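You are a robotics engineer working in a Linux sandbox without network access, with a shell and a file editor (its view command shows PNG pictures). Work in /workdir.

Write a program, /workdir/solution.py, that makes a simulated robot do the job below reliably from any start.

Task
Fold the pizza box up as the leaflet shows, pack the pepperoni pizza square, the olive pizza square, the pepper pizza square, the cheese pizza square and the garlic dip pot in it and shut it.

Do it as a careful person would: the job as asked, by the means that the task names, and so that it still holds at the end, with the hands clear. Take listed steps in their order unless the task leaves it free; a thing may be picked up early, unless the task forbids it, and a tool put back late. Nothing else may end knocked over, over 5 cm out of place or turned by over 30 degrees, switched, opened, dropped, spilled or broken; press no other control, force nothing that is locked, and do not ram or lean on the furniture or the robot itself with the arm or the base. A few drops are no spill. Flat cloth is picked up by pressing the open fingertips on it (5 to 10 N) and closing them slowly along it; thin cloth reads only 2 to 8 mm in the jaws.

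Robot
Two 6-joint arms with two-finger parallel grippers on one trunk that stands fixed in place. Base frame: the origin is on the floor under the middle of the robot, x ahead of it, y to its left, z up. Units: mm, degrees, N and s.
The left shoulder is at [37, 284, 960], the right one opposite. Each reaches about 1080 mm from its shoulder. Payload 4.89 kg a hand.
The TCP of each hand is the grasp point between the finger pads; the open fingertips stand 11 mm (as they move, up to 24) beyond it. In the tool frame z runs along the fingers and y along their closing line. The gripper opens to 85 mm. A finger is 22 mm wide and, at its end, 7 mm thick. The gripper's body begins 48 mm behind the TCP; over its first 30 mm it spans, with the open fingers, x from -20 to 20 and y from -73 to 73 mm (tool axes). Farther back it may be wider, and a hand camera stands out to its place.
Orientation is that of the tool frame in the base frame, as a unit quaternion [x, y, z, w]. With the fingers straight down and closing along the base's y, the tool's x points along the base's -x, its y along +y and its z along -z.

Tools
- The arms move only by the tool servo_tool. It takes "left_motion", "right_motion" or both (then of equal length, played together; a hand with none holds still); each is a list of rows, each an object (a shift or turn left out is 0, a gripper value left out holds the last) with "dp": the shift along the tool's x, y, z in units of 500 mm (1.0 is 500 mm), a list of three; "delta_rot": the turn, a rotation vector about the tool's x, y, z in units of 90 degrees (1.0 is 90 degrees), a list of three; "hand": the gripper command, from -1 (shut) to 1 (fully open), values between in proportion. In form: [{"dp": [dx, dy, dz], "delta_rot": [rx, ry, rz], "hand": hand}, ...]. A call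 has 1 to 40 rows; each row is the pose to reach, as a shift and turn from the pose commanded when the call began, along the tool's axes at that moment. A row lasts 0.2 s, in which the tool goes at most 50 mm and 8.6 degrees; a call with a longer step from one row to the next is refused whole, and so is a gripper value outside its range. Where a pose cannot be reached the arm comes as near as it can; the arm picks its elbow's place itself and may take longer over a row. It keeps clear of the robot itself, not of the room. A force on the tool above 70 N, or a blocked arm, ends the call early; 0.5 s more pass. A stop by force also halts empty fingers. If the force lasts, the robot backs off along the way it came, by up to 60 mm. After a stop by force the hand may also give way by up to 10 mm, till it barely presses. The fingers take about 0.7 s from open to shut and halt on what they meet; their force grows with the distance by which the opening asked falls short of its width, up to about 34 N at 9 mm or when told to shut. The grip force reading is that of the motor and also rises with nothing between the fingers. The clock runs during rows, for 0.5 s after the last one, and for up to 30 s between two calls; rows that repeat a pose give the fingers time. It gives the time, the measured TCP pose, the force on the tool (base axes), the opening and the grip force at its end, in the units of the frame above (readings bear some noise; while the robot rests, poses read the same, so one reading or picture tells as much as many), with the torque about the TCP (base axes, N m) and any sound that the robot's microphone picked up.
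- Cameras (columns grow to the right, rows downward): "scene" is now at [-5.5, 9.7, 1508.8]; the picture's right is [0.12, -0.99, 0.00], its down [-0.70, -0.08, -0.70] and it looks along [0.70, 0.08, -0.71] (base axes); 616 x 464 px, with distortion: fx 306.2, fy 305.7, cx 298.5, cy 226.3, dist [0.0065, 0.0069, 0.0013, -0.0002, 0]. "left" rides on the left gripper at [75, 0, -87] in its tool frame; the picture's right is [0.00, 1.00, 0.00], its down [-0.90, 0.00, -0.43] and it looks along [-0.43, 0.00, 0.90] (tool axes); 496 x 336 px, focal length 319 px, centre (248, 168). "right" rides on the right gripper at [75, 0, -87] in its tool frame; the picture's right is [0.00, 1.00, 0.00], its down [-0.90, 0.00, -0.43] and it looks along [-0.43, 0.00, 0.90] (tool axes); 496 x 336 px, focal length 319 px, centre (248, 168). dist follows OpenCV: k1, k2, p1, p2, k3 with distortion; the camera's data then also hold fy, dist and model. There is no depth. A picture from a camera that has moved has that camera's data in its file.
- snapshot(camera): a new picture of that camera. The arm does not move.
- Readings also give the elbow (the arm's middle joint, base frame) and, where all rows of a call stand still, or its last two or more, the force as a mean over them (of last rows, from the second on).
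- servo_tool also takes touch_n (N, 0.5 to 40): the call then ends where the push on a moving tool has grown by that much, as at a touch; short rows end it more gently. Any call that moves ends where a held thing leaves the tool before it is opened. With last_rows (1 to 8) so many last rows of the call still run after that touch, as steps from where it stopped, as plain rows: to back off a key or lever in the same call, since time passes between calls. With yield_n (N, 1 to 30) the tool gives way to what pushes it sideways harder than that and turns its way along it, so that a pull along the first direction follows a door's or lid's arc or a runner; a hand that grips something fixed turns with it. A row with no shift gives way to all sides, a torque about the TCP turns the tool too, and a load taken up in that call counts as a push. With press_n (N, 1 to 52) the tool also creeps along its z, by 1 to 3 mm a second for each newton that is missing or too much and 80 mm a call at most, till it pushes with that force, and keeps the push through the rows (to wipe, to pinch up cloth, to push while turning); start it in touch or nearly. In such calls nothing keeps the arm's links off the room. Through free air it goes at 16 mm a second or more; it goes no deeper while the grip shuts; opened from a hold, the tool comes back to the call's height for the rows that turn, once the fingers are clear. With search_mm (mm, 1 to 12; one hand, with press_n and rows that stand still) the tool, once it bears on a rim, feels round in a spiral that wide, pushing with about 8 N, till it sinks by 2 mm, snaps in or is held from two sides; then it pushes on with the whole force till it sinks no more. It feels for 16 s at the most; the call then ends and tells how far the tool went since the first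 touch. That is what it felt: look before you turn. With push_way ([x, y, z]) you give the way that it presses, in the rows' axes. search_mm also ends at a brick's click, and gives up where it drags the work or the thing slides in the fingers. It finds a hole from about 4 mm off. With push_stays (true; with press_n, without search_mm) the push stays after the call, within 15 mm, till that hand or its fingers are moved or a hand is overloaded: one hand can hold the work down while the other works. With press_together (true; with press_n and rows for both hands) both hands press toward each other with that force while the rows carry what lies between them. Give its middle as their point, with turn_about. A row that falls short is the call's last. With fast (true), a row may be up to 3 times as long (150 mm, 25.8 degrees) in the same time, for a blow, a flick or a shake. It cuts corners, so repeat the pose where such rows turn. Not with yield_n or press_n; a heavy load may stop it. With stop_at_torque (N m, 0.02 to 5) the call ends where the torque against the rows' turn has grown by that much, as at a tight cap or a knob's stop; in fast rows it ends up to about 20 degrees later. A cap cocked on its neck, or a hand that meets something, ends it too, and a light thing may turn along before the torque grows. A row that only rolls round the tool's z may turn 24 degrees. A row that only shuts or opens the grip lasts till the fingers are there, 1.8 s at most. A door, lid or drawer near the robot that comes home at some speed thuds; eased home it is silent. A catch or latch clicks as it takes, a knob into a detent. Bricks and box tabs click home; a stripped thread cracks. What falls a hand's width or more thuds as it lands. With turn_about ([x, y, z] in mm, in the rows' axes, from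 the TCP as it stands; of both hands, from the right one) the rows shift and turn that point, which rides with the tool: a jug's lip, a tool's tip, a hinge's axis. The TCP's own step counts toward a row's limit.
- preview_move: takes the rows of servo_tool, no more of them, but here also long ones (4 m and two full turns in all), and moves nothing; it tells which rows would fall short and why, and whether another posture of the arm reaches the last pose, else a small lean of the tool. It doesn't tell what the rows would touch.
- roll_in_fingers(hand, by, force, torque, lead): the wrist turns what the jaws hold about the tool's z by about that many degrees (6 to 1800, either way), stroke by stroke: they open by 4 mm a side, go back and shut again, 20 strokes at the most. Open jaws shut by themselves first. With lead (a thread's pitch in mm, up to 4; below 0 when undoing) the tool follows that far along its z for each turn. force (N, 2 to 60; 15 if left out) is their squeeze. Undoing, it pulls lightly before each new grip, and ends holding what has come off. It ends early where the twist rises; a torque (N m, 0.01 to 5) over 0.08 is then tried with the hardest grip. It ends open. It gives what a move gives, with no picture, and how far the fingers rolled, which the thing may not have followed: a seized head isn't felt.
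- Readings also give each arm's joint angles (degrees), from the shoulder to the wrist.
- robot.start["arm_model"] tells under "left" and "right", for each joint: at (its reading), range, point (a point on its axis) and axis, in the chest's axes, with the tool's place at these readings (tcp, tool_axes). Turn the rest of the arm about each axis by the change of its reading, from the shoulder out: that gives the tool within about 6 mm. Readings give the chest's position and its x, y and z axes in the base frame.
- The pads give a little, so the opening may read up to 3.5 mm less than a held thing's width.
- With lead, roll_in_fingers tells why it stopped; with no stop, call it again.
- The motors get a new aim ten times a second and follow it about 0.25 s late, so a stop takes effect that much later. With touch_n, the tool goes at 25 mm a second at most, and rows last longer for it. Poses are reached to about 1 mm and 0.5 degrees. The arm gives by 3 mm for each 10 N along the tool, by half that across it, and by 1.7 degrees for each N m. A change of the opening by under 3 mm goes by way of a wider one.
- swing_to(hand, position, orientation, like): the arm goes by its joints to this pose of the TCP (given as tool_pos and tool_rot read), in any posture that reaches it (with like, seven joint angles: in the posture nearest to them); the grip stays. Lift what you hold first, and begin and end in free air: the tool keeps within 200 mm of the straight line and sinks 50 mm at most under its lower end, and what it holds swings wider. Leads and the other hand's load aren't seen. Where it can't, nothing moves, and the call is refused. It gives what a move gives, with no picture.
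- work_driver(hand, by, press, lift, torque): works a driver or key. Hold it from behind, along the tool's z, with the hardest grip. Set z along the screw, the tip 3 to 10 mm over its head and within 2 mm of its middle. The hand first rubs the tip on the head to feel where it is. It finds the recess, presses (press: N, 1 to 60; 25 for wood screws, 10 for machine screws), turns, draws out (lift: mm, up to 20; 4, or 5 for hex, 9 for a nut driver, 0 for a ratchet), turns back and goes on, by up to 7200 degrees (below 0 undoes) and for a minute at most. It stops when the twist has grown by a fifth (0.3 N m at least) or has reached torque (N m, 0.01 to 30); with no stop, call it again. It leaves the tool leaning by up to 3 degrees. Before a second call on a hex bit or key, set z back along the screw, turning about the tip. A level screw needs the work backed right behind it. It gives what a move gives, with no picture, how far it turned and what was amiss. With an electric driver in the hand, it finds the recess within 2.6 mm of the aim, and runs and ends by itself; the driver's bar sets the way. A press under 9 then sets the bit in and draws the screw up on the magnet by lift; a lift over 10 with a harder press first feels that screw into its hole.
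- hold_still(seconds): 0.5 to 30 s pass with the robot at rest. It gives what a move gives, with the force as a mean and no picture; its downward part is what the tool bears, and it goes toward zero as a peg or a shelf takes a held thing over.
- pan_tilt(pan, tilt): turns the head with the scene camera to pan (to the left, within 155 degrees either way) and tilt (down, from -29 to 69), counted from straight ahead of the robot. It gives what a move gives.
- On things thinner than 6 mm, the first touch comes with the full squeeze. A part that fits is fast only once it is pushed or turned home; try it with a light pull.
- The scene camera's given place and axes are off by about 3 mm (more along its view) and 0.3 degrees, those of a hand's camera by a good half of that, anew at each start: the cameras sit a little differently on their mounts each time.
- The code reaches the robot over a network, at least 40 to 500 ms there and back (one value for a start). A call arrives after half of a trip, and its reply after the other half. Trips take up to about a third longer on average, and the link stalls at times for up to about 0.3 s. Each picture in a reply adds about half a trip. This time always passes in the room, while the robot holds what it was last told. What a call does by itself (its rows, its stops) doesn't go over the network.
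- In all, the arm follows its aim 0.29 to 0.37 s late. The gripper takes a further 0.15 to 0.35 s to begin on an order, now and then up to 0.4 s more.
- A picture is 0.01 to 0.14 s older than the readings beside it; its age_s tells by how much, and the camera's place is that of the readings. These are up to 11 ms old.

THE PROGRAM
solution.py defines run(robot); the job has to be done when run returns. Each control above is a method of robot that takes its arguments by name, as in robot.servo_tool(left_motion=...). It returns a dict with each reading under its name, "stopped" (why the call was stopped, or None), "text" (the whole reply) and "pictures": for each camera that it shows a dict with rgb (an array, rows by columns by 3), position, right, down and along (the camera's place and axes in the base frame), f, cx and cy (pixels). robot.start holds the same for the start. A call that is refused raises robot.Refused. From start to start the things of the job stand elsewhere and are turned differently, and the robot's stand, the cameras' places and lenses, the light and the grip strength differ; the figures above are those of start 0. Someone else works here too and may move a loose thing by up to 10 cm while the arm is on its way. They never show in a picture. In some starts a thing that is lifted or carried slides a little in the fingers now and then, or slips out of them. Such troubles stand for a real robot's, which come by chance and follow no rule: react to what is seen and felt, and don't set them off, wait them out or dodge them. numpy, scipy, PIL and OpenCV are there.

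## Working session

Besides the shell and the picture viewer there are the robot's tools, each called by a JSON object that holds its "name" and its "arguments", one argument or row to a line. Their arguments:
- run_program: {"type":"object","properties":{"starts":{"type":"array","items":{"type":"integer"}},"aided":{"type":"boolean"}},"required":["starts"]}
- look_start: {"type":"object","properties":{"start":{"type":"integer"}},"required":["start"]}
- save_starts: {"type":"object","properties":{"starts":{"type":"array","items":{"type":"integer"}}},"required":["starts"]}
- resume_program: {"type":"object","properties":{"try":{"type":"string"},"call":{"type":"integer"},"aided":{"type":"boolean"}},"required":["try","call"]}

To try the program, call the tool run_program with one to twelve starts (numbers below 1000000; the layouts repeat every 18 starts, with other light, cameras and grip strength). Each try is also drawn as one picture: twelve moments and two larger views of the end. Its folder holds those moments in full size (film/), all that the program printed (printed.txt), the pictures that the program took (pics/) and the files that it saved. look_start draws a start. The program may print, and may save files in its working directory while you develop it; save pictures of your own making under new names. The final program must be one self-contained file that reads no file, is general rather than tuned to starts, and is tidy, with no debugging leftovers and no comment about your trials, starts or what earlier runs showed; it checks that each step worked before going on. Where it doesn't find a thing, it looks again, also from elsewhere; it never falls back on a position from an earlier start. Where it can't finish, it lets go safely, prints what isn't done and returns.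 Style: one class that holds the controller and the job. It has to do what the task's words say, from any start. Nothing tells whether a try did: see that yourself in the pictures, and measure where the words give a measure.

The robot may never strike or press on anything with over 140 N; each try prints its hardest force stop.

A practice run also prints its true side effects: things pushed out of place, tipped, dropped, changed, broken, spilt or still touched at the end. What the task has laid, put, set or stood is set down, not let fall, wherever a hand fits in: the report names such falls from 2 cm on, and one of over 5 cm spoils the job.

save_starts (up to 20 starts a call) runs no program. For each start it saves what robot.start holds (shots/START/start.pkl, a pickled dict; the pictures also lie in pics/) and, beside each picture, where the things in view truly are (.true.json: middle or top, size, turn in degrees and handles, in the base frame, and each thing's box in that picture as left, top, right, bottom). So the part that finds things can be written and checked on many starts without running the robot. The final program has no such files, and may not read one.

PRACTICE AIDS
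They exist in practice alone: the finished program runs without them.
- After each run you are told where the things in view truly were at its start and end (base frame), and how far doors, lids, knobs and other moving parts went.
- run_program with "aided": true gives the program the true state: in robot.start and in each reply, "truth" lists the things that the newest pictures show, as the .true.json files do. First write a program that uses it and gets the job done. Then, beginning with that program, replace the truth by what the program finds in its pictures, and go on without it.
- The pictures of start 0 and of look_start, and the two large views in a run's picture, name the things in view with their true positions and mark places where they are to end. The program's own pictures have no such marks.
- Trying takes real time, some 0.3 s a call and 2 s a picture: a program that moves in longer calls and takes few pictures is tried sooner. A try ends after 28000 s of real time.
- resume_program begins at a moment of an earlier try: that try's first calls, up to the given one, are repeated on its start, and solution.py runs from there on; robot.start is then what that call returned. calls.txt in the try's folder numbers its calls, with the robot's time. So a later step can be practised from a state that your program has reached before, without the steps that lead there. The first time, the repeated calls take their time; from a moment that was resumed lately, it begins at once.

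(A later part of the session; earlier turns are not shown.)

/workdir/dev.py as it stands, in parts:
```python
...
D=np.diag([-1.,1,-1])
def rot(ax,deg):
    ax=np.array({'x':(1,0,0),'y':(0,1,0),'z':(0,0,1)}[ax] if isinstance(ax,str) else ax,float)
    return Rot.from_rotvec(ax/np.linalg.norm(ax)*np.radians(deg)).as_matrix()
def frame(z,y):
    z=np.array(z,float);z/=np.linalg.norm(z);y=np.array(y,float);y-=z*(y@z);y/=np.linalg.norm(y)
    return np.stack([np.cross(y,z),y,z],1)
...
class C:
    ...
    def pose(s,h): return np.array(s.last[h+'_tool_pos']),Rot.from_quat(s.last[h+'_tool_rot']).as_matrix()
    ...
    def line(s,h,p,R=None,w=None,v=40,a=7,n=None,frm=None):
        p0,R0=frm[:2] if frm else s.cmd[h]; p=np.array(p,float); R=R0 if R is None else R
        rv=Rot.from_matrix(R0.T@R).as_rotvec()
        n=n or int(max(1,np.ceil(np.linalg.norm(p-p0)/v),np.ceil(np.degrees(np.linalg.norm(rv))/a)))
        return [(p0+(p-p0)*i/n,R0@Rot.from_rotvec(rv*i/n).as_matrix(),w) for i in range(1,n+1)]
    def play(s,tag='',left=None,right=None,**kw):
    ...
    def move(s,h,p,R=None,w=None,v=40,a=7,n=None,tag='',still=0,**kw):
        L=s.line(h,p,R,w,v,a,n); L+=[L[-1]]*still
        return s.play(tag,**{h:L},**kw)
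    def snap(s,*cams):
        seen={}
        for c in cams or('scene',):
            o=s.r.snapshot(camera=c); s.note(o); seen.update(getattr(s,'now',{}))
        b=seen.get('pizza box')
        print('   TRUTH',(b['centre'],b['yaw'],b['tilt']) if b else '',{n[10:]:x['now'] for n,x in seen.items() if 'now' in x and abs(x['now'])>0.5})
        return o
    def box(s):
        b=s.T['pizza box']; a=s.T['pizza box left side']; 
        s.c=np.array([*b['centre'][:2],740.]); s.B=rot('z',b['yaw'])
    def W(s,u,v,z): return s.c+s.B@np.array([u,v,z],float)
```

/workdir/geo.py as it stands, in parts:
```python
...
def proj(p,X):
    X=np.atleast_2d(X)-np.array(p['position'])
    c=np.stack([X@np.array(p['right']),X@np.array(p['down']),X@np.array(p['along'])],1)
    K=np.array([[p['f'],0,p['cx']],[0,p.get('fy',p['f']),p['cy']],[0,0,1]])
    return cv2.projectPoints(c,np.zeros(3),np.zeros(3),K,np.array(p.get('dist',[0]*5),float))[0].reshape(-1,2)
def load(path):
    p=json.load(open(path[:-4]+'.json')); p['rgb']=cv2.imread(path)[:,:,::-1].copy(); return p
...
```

{"name": "resume_program", "arguments": {
  "try": "009_start0",
  "call": 10,
  "aided": true
}}

```text
start 0: the program ran to its end; ended at 64 s after 24 calls; force stops 0; side effects: pizza box is still touched; pizza box left side is still touched; picture: runs/010_start0/film.png
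truly, at the start (base frame, mm): pizza box middle [799.0, 186.0, 741.0], turned 12.0 degrees; pepperoni pizza square middle [854.0, -198.0, 754.0], turned 90.0 degrees; pizza box inside top [798.0, 187.0, 743.0], turned 12.0 degrees; olive pizza square middle [859.0, -110.0, 754.0], turned 85.0 degrees; pepper pizza square middle [754.0, -193.0, 754.0], turned 83.0 degrees; cheese pizza square middle [759.0, -105.0, 754.0], turned 89.0 degrees; garlic dip pot middle [660.0, -144.0, 754.0], turned 87.0 degrees; pizza box left back ear middle [656.0, 284.0, 741.0], turned to 0.0 degrees (shut 90.0, open 0.0); pizza box left side middle [680.0, 161.0, 741.0], turned to 0.0 degrees (shut 90.0, open 0.0); pizza box left lid wing middle [640.0, 408.0, 741.0], turned to 0.0 degrees (shut 90.0, open 0.0); pizza box left front ear middle [706.0, 37.0, 741.0], turned to -0.0 degrees (shut 90.0, open 0.0); baking tray middle [760.0, -149.0, 744.0], turned 87.0 degrees; pizza box back wall middle [774.0, 309.0, 741.0], turned to -0.0 degrees (shut 90.0, open 0.0); pizza box lid middle [749.0, 427.0, 741.0], turned to 0.0 degrees (shut 90.0, open 0.0)
truly, at the end (base frame, mm): pizza box middle [806.0, 187.0, 741.0], turned 11.0 degrees; pepperoni pizza square middle [854.0, -198.0, 754.0], turned 90.0 degrees; pizza box inside top [806.0, 188.0, 743.0], turned 11.0 degrees; olive pizza square middle [859.0, -110.0, 754.0], turned 85.0 degrees; pepper pizza square middle [754.0, -193.0, 754.0], turned 83.0 degrees; cheese pizza square middle [759.0, -105.0, 754.0], turned 89.0 degrees; pizza box left side middle [697.0, 165.0, 760.0], turned to 49.9 degrees (shut 90.0, open 0.0); pizza box front wall middle [831.0, 63.0, 742.0], turned to 0.1 degrees (shut 90.0, open 0.0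); pizza box right side middle [925.0, 210.0, 742.0], turned to 0.1 degrees (shut 90.0, open 0.0); pizza box left front ear middle [722.0, 40.0, 760.0], turned to 0.0 degrees (shut 90.0, open 0.0); pizza box wall top middle [837.0, 36.0, 742.0], turned to -0.0 degrees (shut 90.0, open 0.0); pizza box right front ear middle [950.0, 85.0, 742.0], turned to 0.2 degrees (shut 90.0, open 0.0); pizza box inner wall middle [842.0, 10.0, 742.0], turned to -0.0 degrees (shut 90.0, open 0.0); pizza box left back ear middle [672.0, 287.0, 760.0], turned to 0.0 degrees (shut 90.0, open 0.0); pizza box back wall middle [782.0, 310.0, 742.0], turned to 0.1 degrees (shut 90.0, open 0.0); pizza box right back ear middle [900.0, 333.0, 742.0], turned to 0.4 degrees (shut 90.0, open 0.0)
truly, parts that move: pizza box left back ear turns from 90 (shut) to 0 (open) degrees: 0 at the start, 0 to 0 on the way, 0 at the end; pizza box left side turns from 90 (shut) to 0 (open) degrees: 0 at the start, 0 to 125 on the way, 49.9 at the end; pizza box left lid wing turns from 90 (shut) to 0 (open) degrees: 0 at the start, 0 to 0 on the way, 0 at the end; pizza box left front ear turns from 90 (shut) to 0 (open) degrees: -0 at the start, -0 to -0 on the way, 0 at the end; pizza box back wall turns from 90 (shut) to 0 (open) degrees: -0 at the start, -0 to 0.1 on the way, 0.1 at the end; pizza box lid turns from 90 (shut) to 0 (open) degrees: 0 at the start, 0 to 0 on the way, 0 at the end; pizza box front wall turns from 90 (shut) to 0 (open) degrees: 0 at the start, 0 to 0.1 on the way, 0.1 at the end; pizza box right side turns from 90 (shut) to 0 (open) degrees: 0 at the start, 0 to 0.1 on the way, 0.1 at the end
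26  l at[-128.7  -21.5   59.8] e[2.7 0.3 0.4] F[-0.6 -0.3 -0.1] w0 oF[ 5.9  2.3 25.3] 
   TRUTH ([802.0, 186.0, 741.0], 11.0, 0) {'left side': 17.9}
28  l at[-158.8  -19.2   62.2] e[1.2 0.8 0.2] F[-1.  -0.2  0.2] w0 oF[ 5.3  1.8 25.9] 
29  l at[-158.5  -21.2   31.2] e[ 1.5 -1.2  1.2] F[ 0.6 -0.4  0.4] w0 oF[ 4.7  0.8 25.6] 
   TRUTH ([802.0, 186.0, 741.0], 11.0, 0) {'left side': 17.9}
32 60 l at[-131.3  -20.7   56.4] e[-4.  -0.7  7.3] F[-20.4   3.3  17.7] w0 oF[ 9.1 -3.6 24.1] 
34 88 l at[-104.2  -19.1   57.2] e[1.  0.9 1.7] F[-4.4  0.6  3.4] w0 oF[ 6.3 -3.8 26.1] 
   TRUTH ([807.0, 187.0, 741.0], 11.0, 0) {'left side': 91.8}
36  l at[-138.1  -19.2   53.7] e[ 1.9  0.8 -0.3] F[ 0.8 -0.3 -0.8] w0 oF[ 6.2 -4.  26.1] 
   TRUTH ([807.0, 187.0, 741.0], 11.0, 0) {'left side': 47.4}
40  l at[-89.  -19.6  65.6] e[ 4.   0.4 11.6] F[ 0.4  1.3 19.7] w0 oF[ 7.1 -2.6 25.6] 
   TRUTH ([807.0, 187.0, 741.0], 11.0, 0) {'left side': 105.8}
42  l at[-133.4  -19.3   55.7] e[1.6 0.7 1.7] F[-1.1 -0.6  1.6] w0 oF[ 5.9 -2.9 26.7] 
   TRUTH ([807.0, 187.0, 741.0], 11.0, 0) {'left side': 49.2}
44  l at[-88.  -19.   65.1] e[ 5.   1.  11.1] F[ 2.9  1.1 21.4] w0 oF[ 6.4 -2.4 24.8] 
[1.9, 0.7, 20.4]
52  l at[-132.8  -18.9   56.2] e[2.2 1.1 2.2] F[-2.6  2.   3.6] w0 oF[ 4.8 -3.1 26.6] 
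   TRUTH ([807.0, 187.0, 741.0], 11.0, 0) {'left side': 50.3}
56  l at[-75.1 -19.1  59.4] e[4.9 0.9 8.4] F[ 3.6  0.1 13.6] w0 oF[ 4.7 -2.6 26.7] 
   TRUTH ([807.0, 187.0, 741.0], 11.0, 0) {'left side': 125.0}
58  l at[-133.1  -19.1   56.1] e[1.9 0.9 2.1] F[-1.1 -0.3  2.9] w0 oF[ 4.3 -3.7 25.8] 
   TRUTH ([807.0, 187.0, 741.0], 11.0, 0) {'left side': 49.9}
   TRUTH ([806.0, 187.0, 741.0], 11.0, 0) {'left side': 49.9}
```

```bash
cd /workdir
cat > solution.py <<'EOF'
import sys; sys.path.insert(0,'/workdir')
from dev import *
def run(robot):
    c=C(robot); c.c=np.array([802,186.5,740.]); B=c.B=rot('z',11.2); W=c.W
    p,R=c.pose('left'); c.cmd['left']=(p+B@[3,0,-.4],R)
    c.move('left',W(-165,-20,54),n=2)
    R=B@D
    c.move('left',W(-165,-20,28),R,a=8.5)
    def P(a,slide=13):
        r=np.radians(a)
        if a<=90: return W(-96.5-48*np.cos(r)-1.5*np.sin(r)-11+1,-20,24+1.5+48*np.sin(r)-slide)
        return W(-96.5-35*np.cos(r)-1.5*np.sin(r)-11,-20,24+1.5+35*np.sin(r)-1.5*np.cos(r))
    def arc(a0,a1,st=8):
        return [(P(a),R,None) for a in np.linspace(a0,a1,int(abs(a1-a0)/st)+2)]
    c.play(50,left=arc(19,50))
    c.play(130,left=arc(55,130)+[(P(130),R,None)]*2)
    c.snap('left')
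    c.play(60,left=arc(120,60,20))
    c.snap('left')
    c.play(160,left=arc(70,160,15)+[(P(160),R,None)]*2)
    c.snap('left')
    c.play(70,left=arc(150,70,20))
    c.snap('left')
    c.play(178,left=arc(80,178,15)+[(P(178),R,None)]*2)
    c.snap('left')
    print(robot.hold_still(seconds=3)['left_contact_force'])
    c.play(70,left=arc(160,70,20))
    c.snap('left')
    robot.hold_still(seconds=4)
    c.snap('left')
EOF
```

```text
(no output)
```

{"name": "resume_program", "arguments": {
  "try": "009_start0",
  "call": 10,
  "aided": true
}}

```text
start 0: the program ran to its end; ended at 60 s after 18 calls; force stops 0; side effects: pizza box is still touched; picture: runs/011_start0/film.png
truly, at the start (base frame, mm): pizza box middle [799.0, 186.0, 741.0], turned 12.0 degrees; pepperoni pizza square middle [854.0, -198.0, 754.0], turned 90.0 degrees; pizza box inside top [798.0, 187.0, 743.0], turned 12.0 degrees; olive pizza square middle [859.0, -110.0, 754.0], turned 85.0 degrees; pepper pizza square middle [754.0, -193.0, 754.0], turned 83.0 degrees; cheese pizza square middle [759.0, -105.0, 754.0], turned 89.0 degrees; garlic dip pot middle [660.0, -144.0, 754.0], turned 87.0 degrees; pizza box left back ear middle [656.0, 284.0, 741.0], turned to 0.0 degrees (shut 90.0, open 0.0); pizza box left side middle [680.0, 161.0, 741.0], turned to 0.0 degrees (shut 90.0, open 0.0); pizza box left lid wing middle [640.0, 408.0, 741.0], turned to 0.0 degrees (shut 90.0, open 0.0); pizza box left front ear middle [706.0, 37.0, 741.0], turned to -0.0 degrees (shut 90.0, open 0.0); baking tray middle [760.0, -149.0, 744.0], turned 87.0 degrees; pizza box back wall middle [774.0, 309.0, 741.0], turned to -0.0 degrees (shut 90.0, open 0.0); pizza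 box lid middle [749.0, 427.0, 741.0], turned to 0.0 degrees (shut 90.0, open 0.0)
truly, at the end (base frame, mm): pizza box middle [802.0, 186.0, 741.0], turned 11.0 degrees; pepperoni pizza square middle [854.0, -198.0, 754.0], turned 90.0 degrees; pizza box inside top [802.0, 188.0, 743.0], turned 11.0 degrees; olive pizza square middle [859.0, -110.0, 754.0], turned 85.0 degrees; pepper pizza square middle [754.0, -193.0, 754.0], turned 83.0 degrees; cheese pizza square middle [759.0, -105.0, 754.0], turned 89.0 degrees; pizza box left side middle [710.0, 167.0, 766.0], turned to 94.6 degrees (shut 90.0, open 0.0); pizza box front wall middle [827.0, 63.0, 742.0], turned to 0.1 degrees (shut 90.0, open 0.0); pizza box right side middle [921.0, 210.0, 742.0], turned to 0.1 degrees (shut 90.0, open 0.0); pizza box left front ear middle [714.0, 46.0, 767.0], turned to -43.6 degrees (shut 90.0, open 0.0); pizza box wall top middle [833.0, 36.0, 742.0], turned to -0.0 degrees (shut 90.0, open 0.0); pizza box right front ear middle [946.0, 85.0, 742.0], turned to 0.0 degrees (shut 90.0, open 0.0); pizza box left back ear middle [668.0, 279.0, 767.0], turned to -43.7 degrees (shut 90.0, open 0.0); pizza box inner wall middle [838.0, 9.0, 742.0], turned to -0.0 degrees (shut 90.0, open 0.0); pizza box back wall middle [777.0, 309.0, 742.0], turned to 0.1 degrees (shut 90.0, open 0.0); pizza box right back ear middle [896.0, 332.0, 742.0], turned to 0.1 degrees (shut 90.0, open 0.0)
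truly, parts that move: pizza box left back ear turns from 90 (shut) to 0 (open) degrees: 0 at the start, -78.9 to 0 on the way, -43.7 at the end; pizza box left side turns from 90 (shut) to 0 (open) degrees: 0 at the start, 0 to 161.4 on the way, 94.6 at the end; pizza box left lid wing turns from 90 (shut) to 0 (open) degrees: 0 at the start, 0 to 0 on the way, 0 at the end; pizza box left front ear turns from 90 (shut) to 0 (open) degrees: -0 at the start, -78.8 to -0 on the way, -43.6 at the end; pizza box back wall turns from 90 (shut) to 0 (open) degrees: -0 at the start, -0 to 0.1 on the way, 0.1 at the end; pizza box lid turns from 90 (shut) to 0 (open) degrees: 0 at the start, 0 to 0 on the way, 0 at the end; pizza box front wall turns from 90 (shut) to 0 (open) degrees: 0 at the start, 0 to 0.1 on the way, 0.1 at the end; pizza box right side turns from 90 (shut) to 0 (open) degrees: 0 at the start, 0 to 0.1 on the way, 0.1 at the end
26  l at[-162.3  -19.6   54.1] e[2.7 0.4 0.1] F[-0.8 -0.3  0.1] w0 oF[ 5.5  2.1 25.7] 
29  l at[-162.8  -19.7   27.7] e[ 2.2  0.3 -0.3] F[-0.6 -0.9  0.2] w0 oF[ 4.7  1.5 26.7] 
31 50 l at[-140.8  -20.2   51.2] e[-2.3 -0.2  1.9] F[-15.2   1.2   7.1] w0 oF[ 6.1  0.9 24.6] 
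35 130 l at[-85.7 -19.7  54.8] e[0.5 0.3 1.5] F[-4.9 -0.9  0.8] w0 oF[ 5.   1.  26.3] 
   TRUTH ([802.0, 186.0, 741.0], 11.0, 0) {'left side': 128.5}
38 60 l at[-128.8  -18.8   54. ] e[ 3.   1.2 -0.1] F[0.1 0.4 0.6] w0 oF[ 4.3  0.7 26.2] 
   TRUTH ([802.0, 186.0, 741.0], 11.0, 0) {'left side': 68.2}
42 160 l at[-75.8 -19.4  45.5] e[-0.7  0.6  6.6] F[-16.8   6.   14.5] w0 oF[ 6.5  0.2 24.6] 
   TRUTH ([802.0, 186.0, 741.0], 11.0, 0) {'left side': 150.3, 'left front ear': -39.6, 'left back ear': -39.5}
44 70 l at[-122.3  -19.3   57.8] e[2.  0.7 0.2] F[ 0.3  0.5 -0.3] w0 oF[ 5.2  0.5 25.4] 
   TRUTH ([802.0, 186.0, 741.0], 11.0, 0) {'left side': 80.8, 'left front ear': -22.9, 'left back ear': -22.9}
48 178 l at[-72.4 -18.9  37.8] e[0.2 1.1 9.6] F[-18.2   4.8  23.7] w0 oF[ 7.   1.7 23.8] 
   TRUTH ([802.0, 186.0, 741.0], 11.0, 0) {'left side': 161.4, 'left front ear': -78.8, 'left back ear': -78.8}
[-17.8, 1.7, 22.6]
54 70 l at[-120.8  -19.8   57.4] e[ 3.6  0.2 -0.2] F[ 0.4 -0.7 -0.1] w0 oF[ 4.7  0.4 25.5] 
   TRUTH ([803.0, 186.0, 741.0], 11.0, 0) {'left side': 94.6, 'left front ear': -43.6, 'left back ear': -43.7}
   TRUTH ([802.0, 186.0, 741.0], 11.0, 0) {'left side': 94.6, 'left front ear': -43.6, 'left back ear': -43.7}
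```

```bash
cd /workdir && cat > solution.py <<'EOF'
import sys; sys.path.insert(0,'/workdir')
from dev import *
def run(robot):
    c=C(robot); c.c=np.array([802,186.5,740.]); B=c.B=rot('z',11.2); W=c.W
    p,R=c.pose('left'); c.cmd['left']=(p+B@[3,0,-.4],R)
    c.move('left',W(-165,-20,54),n=2)
    R=B@D
    c.move('left',W(-165,-20,28),R,a=8.5)
    def P(a,slide=13):
        r=np.radians(a)
        if a<=90: return W(-96.5-48*np.cos(r)-1.5*np.sin(r)-11,-20,24+1.5+48*np.sin(r)-slide)
        return W(-96.5-35*np.cos(r)-1.5*np.sin(r)-11,-20,24+1.5+35*np.sin(r)-1.5*np.cos(r))
    def arc(a0,a1,st=10):
        return [(P(a),R,None) for a in np.linspace(a0,a1,int(abs(a1-a0)/st)+2)]
    c.play(132,left=arc(19,132))
    c.snap('left')
    print(B.T@robot.hold_still(seconds=3)['left_contact_force'])
    c.play(60,left=arc(120,60,30))
    c.snap('left')
    c.play(132,left=arc(70,132,20))
    for i in range(3): print(B.T@robot.hold_still(seconds=4)['left_contact_force'])
    c.snap('left')
    c.play(60,left=arc(120,60,30))
    c.snap('left')
    def E(a,r=42):
        a=np.radians(a); d=np.array([np.sin(a),np.cos(a)]); n=np.array([-np.cos(a),np.sin(a)])
        corner=np.array([11*np.sign(n[0]),8*np.sign(n[1])])
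        q=np.array([-96.5,98])+r*d+(1.5+11*abs(n[0])+8*abs(n[1]))*n
        return W(q[0],q[1],24+12)
    c.move('left',W(-135,140,36))
    c.play(left=[(E(a),R,None) for a in (0,15,30,45,60,75,90,90)])
    c.snap('left')
    c.play(left=[(E(a),R,None) for a in (105,120,135,145,145,145)])
    c.snap('left')
    c.play(left=[(E(a),R,None) for a in (120,90,60)]+c.line('left',E(60)+[0,0,70],frm=(E(60),R)))
    c.snap('left')
    c.move('right',c.cmd['right'][0]+[0,0,50])
    Rl=D@rot('z',90); Rr=rot('x',90-25.5+0)@D@rot('z',90)
    Rr=frame([0,np.cos(.445),np.sin(.445)],[1,0,0]); 
    if Rr[2,0]<0: Rr=frame([0,np.cos(.445),np.sin(.445)],[-1,0,0])
    c.play(left=c.line('left',[620,200,950],D@rot('z',90)))
    Rr=frame([0,np.cos(.445),-np.sin(.445)],[1,0,0])
    if Rr[2,0]>0: Rr=frame([0,np.cos(.445),-np.sin(.445)],[-1,0,0])
    print(Rr@[-.43,0,.903])
    c.move('right',np.array([620,-60,980])-Rr@[75,0,-87],Rr,w=85)
    c.snap('right')
    c.move('left',[620,200,950],w=85,still=2)
    c.snap('right')
    c.move('left',[620,200,950],D,w=0,a=8.5)
    c.snap('right')
EOF
```

```text
(no output)
```

{"name": "resume_program", "arguments": {
  "try": "009_start0",
  "call": 10,
  "aided": true
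}}

```text
start 0: the program ran to its end; ended at 86 s after 29 calls; force stops 0; side effects: none; picture: runs/012_start0/film.png
truly, at the start (base frame, mm): pizza box middle [799.0, 186.0, 741.0], turned 12.0 degrees; pepperoni pizza square middle [854.0, -198.0, 754.0], turned 90.0 degrees; pizza box inside top [798.0, 187.0, 743.0], turned 12.0 degrees; olive pizza square middle [859.0, -110.0, 754.0], turned 85.0 degrees; pepper pizza square middle [754.0, -193.0, 754.0], turned 83.0 degrees; cheese pizza square middle [759.0, -105.0, 754.0], turned 89.0 degrees; garlic dip pot middle [660.0, -144.0, 754.0], turned 87.0 degrees; pizza box left back ear middle [656.0, 284.0, 741.0], turned to 0.0 degrees (shut 90.0, open 0.0); pizza box left side middle [680.0, 161.0, 741.0], turned to 0.0 degrees (shut 90.0, open 0.0); pizza box left lid wing middle [640.0, 408.0, 741.0], turned to 0.0 degrees (shut 90.0, open 0.0); pizza box left front ear middle [706.0, 37.0, 741.0], turned to -0.0 degrees (shut 90.0, open 0.0); baking tray middle [760.0, -149.0, 744.0], turned 87.0 degrees; pizza box back wall middle [774.0, 309.0, 741.0], turned to -0.0 degrees (shut 90.0, open 0.0); pizza box lid middle [749.0, 427.0, 741.0], turned to 0.0 degrees (shut 90.0, open 0.0)
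truly, at the end (base frame, mm): pizza box middle [801.0, 186.0, 741.0], turned 11.0 degrees; pepperoni pizza square middle [854.0, -198.0, 754.0], turned 90.0 degrees; pizza box inside top [800.0, 187.0, 743.0], turned 11.0 degrees; olive pizza square middle [859.0, -110.0, 754.0], turned 85.0 degrees; pepper pizza square middle [754.0, -193.0, 754.0], turned 83.0 degrees; cheese pizza square middle [759.0, -105.0, 754.0], turned 89.0 degrees; garlic dip pot middle [660.0, -144.0, 754.0], turned 87.0 degrees; pizza box left side middle [701.0, 166.0, 765.0], turned to 76.8 degrees (shut 90.0, open 0.0); pizza box left back ear middle [705.0, 275.0, 771.0], turned to 72.9 degrees (shut 90.0, open 0.0); pizza box left front ear middle [726.0, 41.0, 765.0], turned to 0.0 degrees (shut 90.0, open 0.0); pizza box back wall middle [776.0, 309.0, 741.0], turned to 0.0 degrees (shut 90.0, open 0.0); pizza box left lid wing middle [643.0, 409.0, 741.0], turned to -0.0 degrees (shut 90.0, open 0.0); pizza box front wall middle [825.0, 62.0, 742.0], turned to 0.1 degrees (shut 90.0, open 0.0); pizza box wall top middle [831.0, 36.0, 742.0], turned to -0.0 degrees (shut 90.0, open 0.0); pizza box lid middle [752.0, 427.0, 741.0], turned to -0.0 degrees (shut 90.0, open 0.0); pizza box inner wall middle [836.0, 9.0, 742.0], turned to -0.0 degrees (shut 90.0, open 0.0)
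truly, parts that move: pizza box left back ear turns from 90 (shut) to 0 (open) degrees: 0 at the start, 0 to 136.8 on the way, 72.9 at the end; pizza box left side turns from 90 (shut) to 0 (open) degrees: 0 at the start, 0 to 131.3 on the way, 76.8 at the end; pizza box left lid wing turns from 90 (shut) to 0 (open) degrees: 0 at the start, 0 to 0 on the way, -0 at the end; pizza box left front ear turns from 90 (shut) to 0 (open) degrees: -0 at the start, -0 to -0 on the way, 0 at the end; pizza box back wall turns from 90 (shut) to 0 (open) degrees: -0 at the start, -0 to 0.1 on the way, 0 at the end; pizza box lid turns from 90 (shut) to 0 (open) degrees: 0 at the start, 0 to 0 on the way, -0 at the end; pizza box front wall turns from 90 (shut) to 0 (open) degrees: 0 at the start, 0 to 0.1 on the way, 0.1 at the end; pizza box right side turns from 90 (shut) to 0 (open) degrees: 0 at the start, 0 to 0.1 on the way, 0.1 at the end
26  l at[-162.3  -19.6   54.1] e[2.7 0.4 0.1] F[-0.8 -0.3  0.1] w0 oF[ 5.5  2.1 25.7] 
29  l at[-162.8  -19.7   27.7] e[ 2.2  0.3 -0.3] F[-0.6 -0.9  0.2] w0 oF[ 4.7  1.5 26.7] 
33 132 l at[-84.6 -19.6  53.6] e[0.6 0.4 1.1] F[-5.3 -1.2  1. ] w0 oF[ 5.5  0.9 25.9] 
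   TRUTH ([802.0, 186.0, 741.0], 11.0, 0) {'left side': 130.7}
[-4.2 -0.8  1.3]
39 60 l at[-131.   -18.6   54.6] e[1.8 1.4 0.5] F[ 0.2 -0.2  1.1] w0 oF[ 5.1  0.5 25.3] 
   TRUTH ([802.0, 186.0, 741.0], 11.0, 0) {'left side': 75.0}
41 132 l at[-84.2 -18.8  53.6] e[1.  1.2 1.1] F[-4.   0.7  1.4] w0 oF[ 4.8  0.6 25.8] 
[-3.9  0.5  1.3]
[-3.9  0.5  0.8]
[-3.1  0.4  0.6]
   TRUTH ([802.0, 186.0, 741.0], 11.0, 0) {'left side': 131.3}
59 60 l at[-130.4  -18.6   54.8] e[2.4 1.4 0.7] F[ 1.1 -0.1 -0.7] w0 oF[ 4.4  0.8 25.2] 
   TRUTH ([802.0, 186.0, 741.0], 11.0, 0) {'left side': 78.0}
62  l at[-135.1  141.2   35.3] e[-0.1  1.2 -0.7] F[ 0.1 -0.3  0.7] w0 oF[ 4.9 -0.  26.5] 
64  l at[-53.6 108.3  36.3] e[0.9 0.8 0.3] F[-1.   0.8  0.4] w0 oF[ 4.  -1.9 25.2] 
   TRUTH ([802.0, 186.0, 741.0], 11.0, 0) {'left back ear': 95.8, 'left side': 86.8}
67  l at[-57.6  73.5  36.6] e[2.4 1.2 0.6] F[ 0.  -0.5 -0.7] w0 oF[ 4.3 -1.4 25.7] 
   TRUTH ([802.0, 186.0, 741.0], 11.0, 0) {'left back ear': 136.7, 'left side': 78.1}
70  l at[-65.9 130.1 105. ] e[ 1.2 -1.  -1. ] F[0.7 0.1 1.1] w0 oF[ 4.6 -0.1 24.2] 
   TRUTH ([802.0, 186.0, 741.0], 11.0, 0) {'left back ear': 72.9, 'left side': 76.8}
72  r at[ 27.3 -37.9  61.7] e[ -3.5   2.8 -16.5] F[0.1 0.3 0.2] w0 oF[ 0.5 -0.3 -0.3] 
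75  l at[-175.6   49.7  208.5] e[ 0.3  1.1 -1.5] F[ 0.1 -0.2 -0.6] w0 oF[ 0.2 -0.4 -0.3] 
[ 0.  1. -0.]
78  r at[-204.7  -95.1  260.5] e[ 0.2  2.7 -9.7] F[-0.3  0.5 -0.1] w85 oF[-0.7 -0.5  0.2] 
   TRUTH ([801.0, 186.0, 741.0], 11.0, 0) {'left side': 76.8, 'left back ear': 72.9}
81  l at[-176.    49.5  209. ] e[-0.1  0.9 -1. ] F[0.8 0.4 0.2] w85 oF[-0.6  0.5  0.4] 
   TRUTH ([801.0, 186.0, 741.0], 11.0, 0) {'left side': 76.8, 'left back ear': 72.9}
86  l at[-175.    48.8  210. ] e[0.9 0.2 0. ] F[ 0.4 -0.7 -0.1] w0 oF[0.1 0.2 0.7] 
   TRUTH ([801.0, 186.0, 741.0], 11.0, 0) {'left side': 76.8, 'left back ear': 72.9}
```

```bash
cd /workdir; cut -c1-140 runs/012*/printed.txt | head -12; ls runs/012*/pics | grep right
```

```text
26  l at[-162.3  -19.6   54.1] e[2.7 0.4 0.1] F[-0.8 -0.3  0.1] w0 oF[ 5.5  2.1 25.7] 
29  l at[-162.8  -19.7   27.7] e[ 2.2  0.3 -0.3] F[-0.6 -0.9  0.2] w0 oF[ 4.7  1.5 26.7] 
33 132 l at[-84.6 -19.6  53.6] e[0.6 0.4 1.1] F[-5.3 -1.2  1. ] w0 oF[ 5.5  0.9 25.9] 
   TRUTH ([802.0, 186.0, 741.0], 11.0, 0) {'left side': 130.7}
[-4.2 -0.8  1.3]
39 60 l at[-131.   -18.6   54.6] e[1.8 1.4 0.5] F[ 0.2 -0.2  1.1] w0 oF[ 5.1  0.5 25.3] 
   TRUTH ([802.0, 186.0, 741.0], 11.0, 0) {'left side': 75.0}
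41 132 l at[-84.2 -18.8  53.6] e[1.  1.2 1.1] F[-4.   0.7  1.4] w0 oF[ 4.8  0.6 25.8] 
[-3.9  0.5  1.3]
[-3.9  0.5  0.8]
[-3.1  0.4  0.6]
   TRUTH ([802.0, 186.0, 741.0], 11.0, 0) {'left side': 131.3}
048_right.json
048_right.png
051_right.json
051_right.png
053_right.json
053_right.png
```

```bash
cd /workdir && python3 -c "
from geo import *
ims=[]
for n,c in (('048',(620,200,949)),('051',(620,200,949)),('053',(620,200,950))):
    p=load(f'runs/012_start0/pics/{n}_right.png')
    X,Z=np.meshgrid(np.arange(-100,100,.4),np.arange(170,-35,-.4))
    uv=proj(p,np.stack([c[0]+X,c[1]+0*X,c[2]+Z],-1).reshape(-1,3)).astype(np.float32)
    im=cv2.remap(p['rgb'],uv[:,0].reshape(X.shape),uv[:,1].reshape(X.shape),cv2.INTER_CUBIC)
    im=(255*(im/255.)**.6).astype(np.uint8)[:,:,::-1].copy()
    for x in range(-80,100,20): cv2.line(im,(int((x+100)*2.5),500),(int((x+100)*2.5),512),(255,0,0)); cv2.putText(im,str(x),(int((x+100)*2.5)-10,497),0,.4,(255,0,0))
    for z in range(-20,170,20): cv2.line(im,(0,int((170-z)*2.5)),(10,int((170-z)*2.5)),(255,0,0)); cv2.putText(im,str(z),(12,int((170-z)*2.5)+4),0,.4,(255,0,0))
    ims.append(im); print(p['position'])
cv2.imwrite('v/a.png',np.hstack(ims))
"
```

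```text
[620.2, -58.2, 971.6]
[620.3, -58.1, 971.5]
[620.3, -58.1, 971.6]
```

View /workdir/v/a.png

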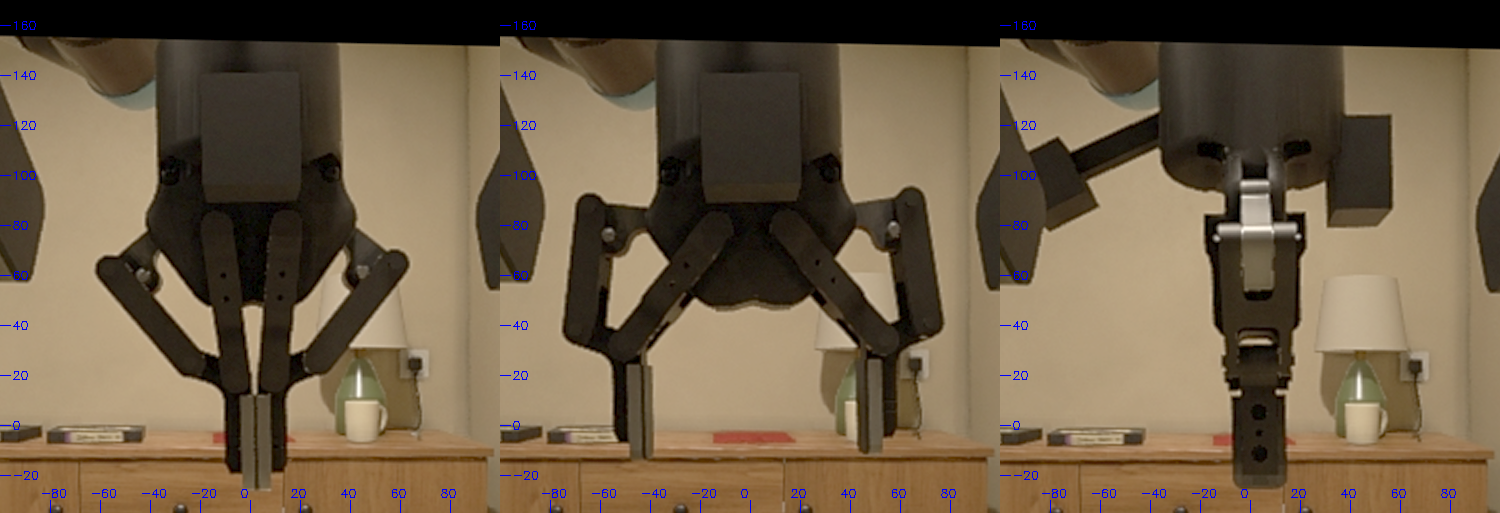

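```bash
cd /workdir
cat > job.py <<'EOF'
import sys; sys.path.insert(0,'/workdir')
from dev import *
def ext(w): return 24-58*(0.996-np.sqrt(1-((w/2-5.2)/58)**2))
def lean(a,roll=0,b=0): return rot('x',a)@rot('y',b)@D@rot('z',roll)
A=np.array
class J(C):
    def at(s,tip,Rb,w=0,send=True):
        R=s.B@Rb
        return (s.W(*tip)-ext(w)*R[:,2],R,w if send else None)
    def tip(s,h):
        p,R=s.pose(h); return s.B.T@(p+ext(s.last[h+'_width'])*R[:,2]-s.c)
    def through(s,h,poses,v=45,a=8,frm=None):
        rows=[]; cur=frm or s.cmd[h]
        for q in poses:
            rows+=s.line(h,q[0],q[1],q[2],v,a,frm=cur); cur=q
        return rows
    def go(s,h,poses,tag='',v=45,a=8,still=0,**kw):
        rows=s.through(h,poses,v,a); rows+=rows[-1:]*still
        return s.play(tag,**{h:rows},**kw)
    def up(s,h,d): return (s.cmd[h][0]+[0,0,d],s.cmd[h][1],None)
    def sync(s,h): s.cmd[h]=s.pose(h)
    def truth_box(s,*cams):
        s.T.pop('pizza box',None)
        s.snap(*cams)
        b=s.T.get('pizza box')
        if b is None: print('no box truth'); return
        ax=[x['axis'] for n,x in s.T.items() if n in('pizza box back wall',)]
        s.c=A([*b['centre'][:2],740.]); s.B=rot('z',b['yaw'])
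    def hold(s,h,uv,Rb,n=25):
        s.go(h,[s.at((*uv,110),Rb),s.at((*uv,18),Rb)],'hold')
        s.go(h,[s.at((*uv,-10),Rb)],'touch',v=4,touch_n=5)
        p,R=s.cmd[h]; base=A([60,420 if h=='left' else -420,p[2]]); d=(base-p)/np.linalg.norm(base-p)
        s.move(h,p+1.5*d,n=3,still=4,press_n=n,push_stays=True,push_way=list(R.T@[0,0,-1]),tag='press')
    def release(s,h,d=110):
        s.go(h,[s.up(h,20),s.up(h,d)],'release',v=30); s.sync(h)
    def scoop(s,h,edge,inw,L,Rb,half,P=12,top=42,extra=.08):
        e=A([*edge,0.]); inw=A([*inw,0.]); q=e-inw*(half+7)
        s.go(h,[s.at(q+[0,0,75],Rb),s.at(q+[0,0,7],Rb)],'to edge')
        s.go(h,[s.at(q+[0,0,-8],Rb)],'table',v=3,touch_n=3)
        p,R=s.cmd[h]; I=s.B@inw
        s.move(h,p-[0,0,.7]+3*I,n=2,still=7,press_n=P,push_stays=True,push_way=list(R.T@I),tag='edge')
        found=(s.tip(h)-e)@inw+half; print('   edge off',round(found,1))
        p=s.pose(h)[0]+I*P/4.3; p[2]=s.pose(h)[0][2]-.7; s.cmd[h]=(p,R)
        aa=np.r_[np.arange(3,15,3),np.arange(15,top+.1,4.5)]
        s.play('scoop',**{h:[(p+I*(L*(1-np.cos(r))+extra*np.degrees(r))+[0,0,L*np.sin(r)],R,None) for r in np.radians(aa)]})
        return found
    def fold(s,h,edge,inw,L,Rb,over,wait=2.5,P=12):
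        off=s.scoop(h,edge,inw,L-1,Rb,11,P)
        e=A([*edge,0.]); inw=A([*inw,0.]); H=e+inw*(L+off+.5)+[0,0,1.5]; Z=A([0,0,1.])
        def T(a):
            r=np.radians(a)
            if a<=90: q=H-inw*(L*np.cos(r)+1.5*np.sin(r)+11)+Z*(L*np.sin(r)-12)
            else: q=H-inw*((L-12)*np.cos(r)+1.5*np.sin(r)+11)+Z*((L-12)*np.sin(r)-1.5*np.cos(r))
            return s.at(q,Rb)
        p,R=s.cmd[h]; back=s.at(H-inw*(L+17)+Z*(L*.6),Rb); low=s.at(H-inw*(L+15)+Z*2,Rb)
        rows=[back,low,low]+[T(a) for a in np.r_[np.arange(20,60,8),np.linspace(60,over,int((over-60)/11)+2)]]
        s.play('fold',**{h:rows+rows[-1:]*int(wait*5)})
        if s.dbg: s.snap(h)
        rows=[T(a) for a in np.linspace(over,over*.5,5)[1:]]
        rows.append((rows[-1][0]-s.B@inw*8+[0,0,25],R,None)); rows.append((rows[-1][0]+[0,0,30],R,None))
        s.play('back',**{h:rows})
    def ear(s,h,su,sv,Rb,over=152):
        def E(a,r=42):
            a=np.radians(a); d=A([-su*np.sin(a),sv*np.cos(a)]); n=A([su*np.cos(a),sv*np.sin(a)])
            q=A([su*98.5,sv*98])+r*d+(1.5+11*abs(n[0])+8*abs(n[1]))*n
            return s.at((*q,12),Rb)
        q=A([su*135,sv*140,0])
        rows=s.through(h,[s.at(q+[0,0,80],Rb),s.at(q+[0,0,12],Rb)])+[E(a) for a in np.linspace(0,over,11)]+[E(over)]*5
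        s.play('ear',**{h:rows})
        s.play('ear back',**{h:[E(a) for a in (125,95,65)]+[(E(65)[0]+[0,0,z],E(65)[1],None) for z in (35,70)]})
    def front(s,h='right'):
        off=s.scoop(h,(0,-201),(0,1),97,lean(0),6.5,P=8,top=42,extra=.12)
        s.snap('left')
        H0=A([-101.5+off,1.5]); H1=H0+[0,48]
        def pose(tipA,t,w,corner):
            # tipA: (v,z) of finger A's tip corner; corner = its distance from the pad's face
            y=A([np.cos(np.radians(t)),np.sin(np.radians(t))]); m=A(tipA)-y*(w/2+corner)
            return s.at((0,*m),lean(t),w)
        def d(a): return A([np.sin(np.radians(a)),np.cos(np.radians(a))])
        rows=s.through(h,[pose((-215+off,62),5,0,6.5),pose((-205+off,14),28,0,6.5)])
        rows+=[pose(H0+(88+10*max(0,(60-a)/50))*d(a-90),28,0,6.5) for a in np.arange(10,91,8)]
        s.play('raise',**{h:rows}); s.snap('left')
        def C_(psi,r=34): return H1+6.8*d(psi/2)+r*d(psi)+1.5*d(psi-90)
        rows=[pose(C_(p),28,w,6.5*np.clip((75-p)/25,0,1)) for p,w in zip(np.arange(10,91,10),(10,20,30,40,50,55,55,55,55))]
        s.play('over',**{h:rows}); s.snap('left')
        rows=[]
        for p in (90,90,100,110,120,130,140,148,156,164,172):
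            a=C_(p); t=28*(180-p)/90; w=(a[0]-(H0[0]-1.5))/np.cos(np.radians(t))
            rows.append(pose(a,t,w,0))
        s.play('down',**{h:rows[:6]}); s.snap('left')
        s.play('down',**{h:rows[6:]}); s.snap('left')
        q=s.at((0,H0[0]+3.4,16),lean(0),0)
        o=s.play('pinch',**{h:[q]*6}); print(o['text'].split('\n')[-1]); s.snap('left')
        q=(q[0],q[1],45)
        s.play('open',**{h:[q]*4+[(q[0]+[0,0,z],q[1],45) for z in (30,60,90)]}); s.snap('left','right')
    dbg=False
EOF
cat > solution.py <<'EOF'
import sys; sys.path.insert(0,'/workdir')
from job import *
def run(robot):
    c=J(robot); c.box()
    c.hold('right',(0,-15),lean(33,-90))
    c.fold('left',(-144.5,15),(1,0),48,lean(0),133)
    c.fold('left',(144.5,15),(-1,0),48,lean(0),133)
    c.snap('left')
    c.ear('left',1,1,lean(0)); c.ear('left',-1,1,lean(0))
    c.go('left',[c.at((0,150,160),lean(0))]); c.truth_box('left','scene')
    c.release('right'); c.go('right',[c.at((0,-160,110),lean(0))])
    c.hold('left',(0,45),lean(-20,90))
    c.ear('right',1,-1,lean(0)); c.ear('right',-1,-1,lean(0))
    c.truth_box('left','right','scene')
EOF
```

```text
(no output)
```

{"name": "run_program", "arguments": {
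  "starts": [7],
  "aided": true
}}

```text
start 7: the program ran to its end; ended at 97 s after 35 calls; force stops 0; side effects: pizza box is still touched; picture: runs/013_start7/film.png
truly, at the start (base frame, mm): pizza box middle [740.0, 178.0, 741.0], turned 5.0 degrees; pepperoni pizza square middle [740.0, -124.0, 754.0], turned -89.0 degrees; pizza box inside top [739.0, 180.0, 743.0], turned 5.0 degrees; olive pizza square middle [738.0, -212.0, 754.0], turned -94.0 degrees; pepper pizza square middle [840.0, -127.0, 754.0], turned -96.0 degrees; cheese pizza square middle [837.0, -215.0, 754.0], turned -90.0 degrees; garlic dip pot middle [936.0, -174.0, 754.0], turned -92.0 degrees; pizza box left side middle [619.0, 168.0, 741.0], turned to 0.0 degrees (shut 90.0, open 0.0); pizza box left back ear middle [609.0, 293.0, 741.0], turned to 0.0 degrees (shut 90.0, open 0.0); pizza box left front ear middle [630.0, 41.0, 741.0], turned to -0.0 degrees (shut 90.0, open 0.0); pizza box back wall middle [729.0, 303.0, 741.0], turned to -0.0 degrees (shut 90.0, open 0.0); pizza box front wall middle [750.0, 53.0, 741.0], turned to -0.0 degrees (shut 90.0, open 0.0); pizza box wall top middle [752.0, 25.0, 741.0], turned to 0.0 degrees (shut 90.0, open 0.0); pizza box left lid wing middle [608.0, 417.0, 741.0], turned to 0.0 degrees (shut 90.0, open 0.0); pizza box inner wall middle [755.0, -1.0, 741.0], turned to 0.0 degrees (shut 90.0, open 0.0); pizza box lid middle [719.0, 423.0, 741.0], turned to 0.0 degrees (shut 90.0, open 0.0)
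truly, at the end (base frame, mm): pizza box middle [740.0, 178.0, 741.0], turned 5.0 degrees; pepperoni pizza square middle [740.0, -124.0, 754.0], turned -89.0 degrees; pizza box inside top [740.0, 180.0, 743.0], turned 5.0 degrees; olive pizza square middle [738.0, -212.0, 754.0], turned -94.0 degrees; pepper pizza square middle [840.0, -127.0, 754.0], turned -96.0 degrees; cheese pizza square middle [837.0, -215.0, 754.0], turned -90.0 degrees; garlic dip pot middle [936.0, -174.0, 754.0], turned -92.0 degrees; pizza box back wall middle [729.0, 303.0, 741.0], turned to 0.1 degrees (shut 90.0, open 0.0); pizza box right side middle [849.0, 188.0, 762.0], turned to 57.6 degrees (shut 90.0, open 0.0); pizza box left side middle [620.0, 167.0, 742.0], turned to 0.1 degrees (shut 90.0, open 0.0); pizza box left back ear middle [609.0, 292.0, 742.0], turned to 0.1 degrees (shut 90.0, open 0.0); pizza box front wall middle [751.0, 53.0, 742.0], turned to 0.1 degrees (shut 90.0, open 0.0); pizza box inner wall middle [756.0, -1.0, 742.0], turned to -0.0 degrees (shut 90.0, open 0.0); pizza box wall top middle [754.0, 25.0, 742.0], turned to -0.0 degrees (shut 90.0, open 0.0); pizza box lid middle [718.0, 423.0, 742.0], turned to -0.1 degrees (shut 90.0, open 0.0); pizza box right front ear middle [860.0, 61.0, 762.0], turned to 0.0 degrees (shut 90.0, open 0.0)
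truly, parts that move: pizza box left side turns from 90 (shut) to 0 (open) degrees: 0 at the start, 0 to 0.1 on the way, 0.1 at the end; pizza box left back ear turns from 90 (shut) to 0 (open) degrees: 0 at the start, 0 to 0.1 on the way, 0.1 at the end; pizza box left front ear turns from 90 (shut) to 0 (open) degrees: -0 at the start, -0 to -0 on the way, 0 at the end; pizza box back wall turns from 90 (shut) to 0 (open) degrees: -0 at the start, -0 to 0.1 on the way, 0.1 at the end; pizza box front wall turns from 90 (shut) to 0 (open) degrees: -0 at the start, -0 to 0.2 on the way, 0.1 at the end; pizza box wall top turns from 90 (shut) to 0 (open) degrees: 0 at the start, 0 to 0 on the way, -0 at the end; pizza box left lid wing turns from 90 (shut) to 0 (open) degrees: 0 at the start, 0 to 0 on the way, 0 at the end; pizza box inner wall turns from 90 (shut) to 0 (open) degrees: 0 at the start, 0 to 0 on the way, -0 at the end
  54.9] e[ 0.7 -0.7  0.4] F[-0.8 -1.   0.6] w0 oF[ 4.1 -1.  25.2] 
26 fold l at[-81.8  15.1  52.3] e[ 0.1  0.1 -0.6] F[ 0.2  1.6 -0.1] w0 oF[ 3.9 -0.2 24.6] 
29 back l at[-133.7   15.9  111.7] e[ 0.2  0.9 -0.8] F[-0.8 -0.4  1.2] w0 oF[ 3.4 -0.2 24.8] 
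32 to edge l at[162.8  13.7  32.1] e[ 0.3 -1.3  1.1] F[ 0.5 -0.1  0.4] w0 oF[ 2.4 -0.7 24.8] 
34 table l at[164.3  14.1  23.9] e[ 1.8 -0.9  7.9] F[-0.  -0.3  1.8] w0 oF[ 3.  -1.2 26.2] TOUCH
37 edge l at[156.7  15.9  24.2] e[-4.6  1.7  1.5] F[8.6 1.5 0.6] w0 oF[-2.2 -0.4 25.4] 
   edge off -1.4
40 scoop l at[141.2  16.4  58.9] e[2.7 0.5 4. ] F[11.7  1.8  3.5] w0 oF[-5.7 -0.7 26.4] 
46 fold l at[86.  13.6 55.8] e[ 1.1 -1.4  2.9] F[5.4 1.8 2. ] w0 oF[-4.9 -1.7 24.8] 
49 back l at[135.2  14.  111.3] e[-1.7 -1.  -1.2] F[-1.1  0.1 -0.6] w0 oF[-3.6 -1.  25. ] 
   TRUTH ([740.0, 178.0, 741.0], 5.0, 0) {'right side': 70.8}
55 ear l at[63.5 65.9 36.2] e[-2.1 -2.   0.2] F[-0.6  0.4  0.1] w0 oF[-6.  -1.4 25.9] 
57 ear back l at[ 64.6 126.2 104.6] e[-1.4 -1.6 -1.4] F[-0.  -0.3 -0.4] w0 oF[-3.9 -1.1 24.8] 
63 ear l at[-66.7  66.5  35.4] e[-1.1 -1.5 -0.6] F[ 0.1  1.3 -0.9] w0 oF[-4.2 -1.5 24.5] 
65 ear back l at[-69.7 128.1 103.6] e[-3.6  0.2 -2.4] F[-0.9  0.4 -0.6] w0 oF[-4.5 -1.3 24.6] 
66  l at[ -3.  150.2 186.1] e[-3.   0.2  2.1] F[ 0.1 -0.   0. ] w0 oF[-3.7 -0.8 25.2] 
   TRUTH ([740.0, 178.0, 741.0], 5.0, 0) {'right side': 57.6, 'right back ear': 80.0}
70 release r at[  0.1 -29.2 123.6] e[-1.  -2.5 -8. ] F[-0.4 -0.2 -0.3] w0 oF[-0.4  0.1 -0.1] 
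73  r at[   0.3 -160.8  134.7] e[ 0.3 -0.8  0.7] F[-0.5 -0.7 -0.6] w0 oF[-0.6 -0.4  0.2] 
77 hold l at[-0.7 50.9 39.1] e[-0.7 -2.4 -1.5] F[ 0.3  0.5 -0.8] w0 oF[ 0.4 -0.  -0.4] 
79 touch l at[ 0.  52.2 29.1] e[ 0.  -1.  16.5] F[-0.4  0.2  0.4] w0 oF[-0.9 -0.5 -0.3] TOUCH
82 press l at[-0.2 52.2 28.6] e[ 1.1 -0.5 -0.4] F[-3.5  0.  24.2] w0 oF[-0.1  0.  -0.2] 
84 ear r at[  99.3 -146.7  111. ] e[ 33.7 -78.8  75. ] F[-0.4  0.2 -0.4] w0 oF[-4.4 -1.7 24.3]  right hand out of reach, approached as far as the arm can: row 4 (row 4: joint 3 at its end (1 is at the shoulder); short by 33.0 mm and 0.0 degrees)
86 ear back r at[ 101.5 -206.4  184.3] e[ 35.4 -78.5  78.3] F[ 0.3 -0.1 -0.2] w0 oF[-3.5 -0.6 26.4] 
92 ear r at[ -28.4 -144.9  111.5] e[ 37.1 -76.9  75.5] F[ 0.9  0.5 -0.1] w0 oF[-4.2 -0.3 24.7] 
94 ear back r at[ -32.5 -206.4  183.6] e[ 33.6 -78.5  77.6] F[-0.5 -1.  -0.8] w0 oF[-4.1 -0.4 26.8] 
   TRUTH ([740.0, 178.0, 741.0], 5.0, 0) {'right back ear': 79.9, 'right side': 57.6}
```

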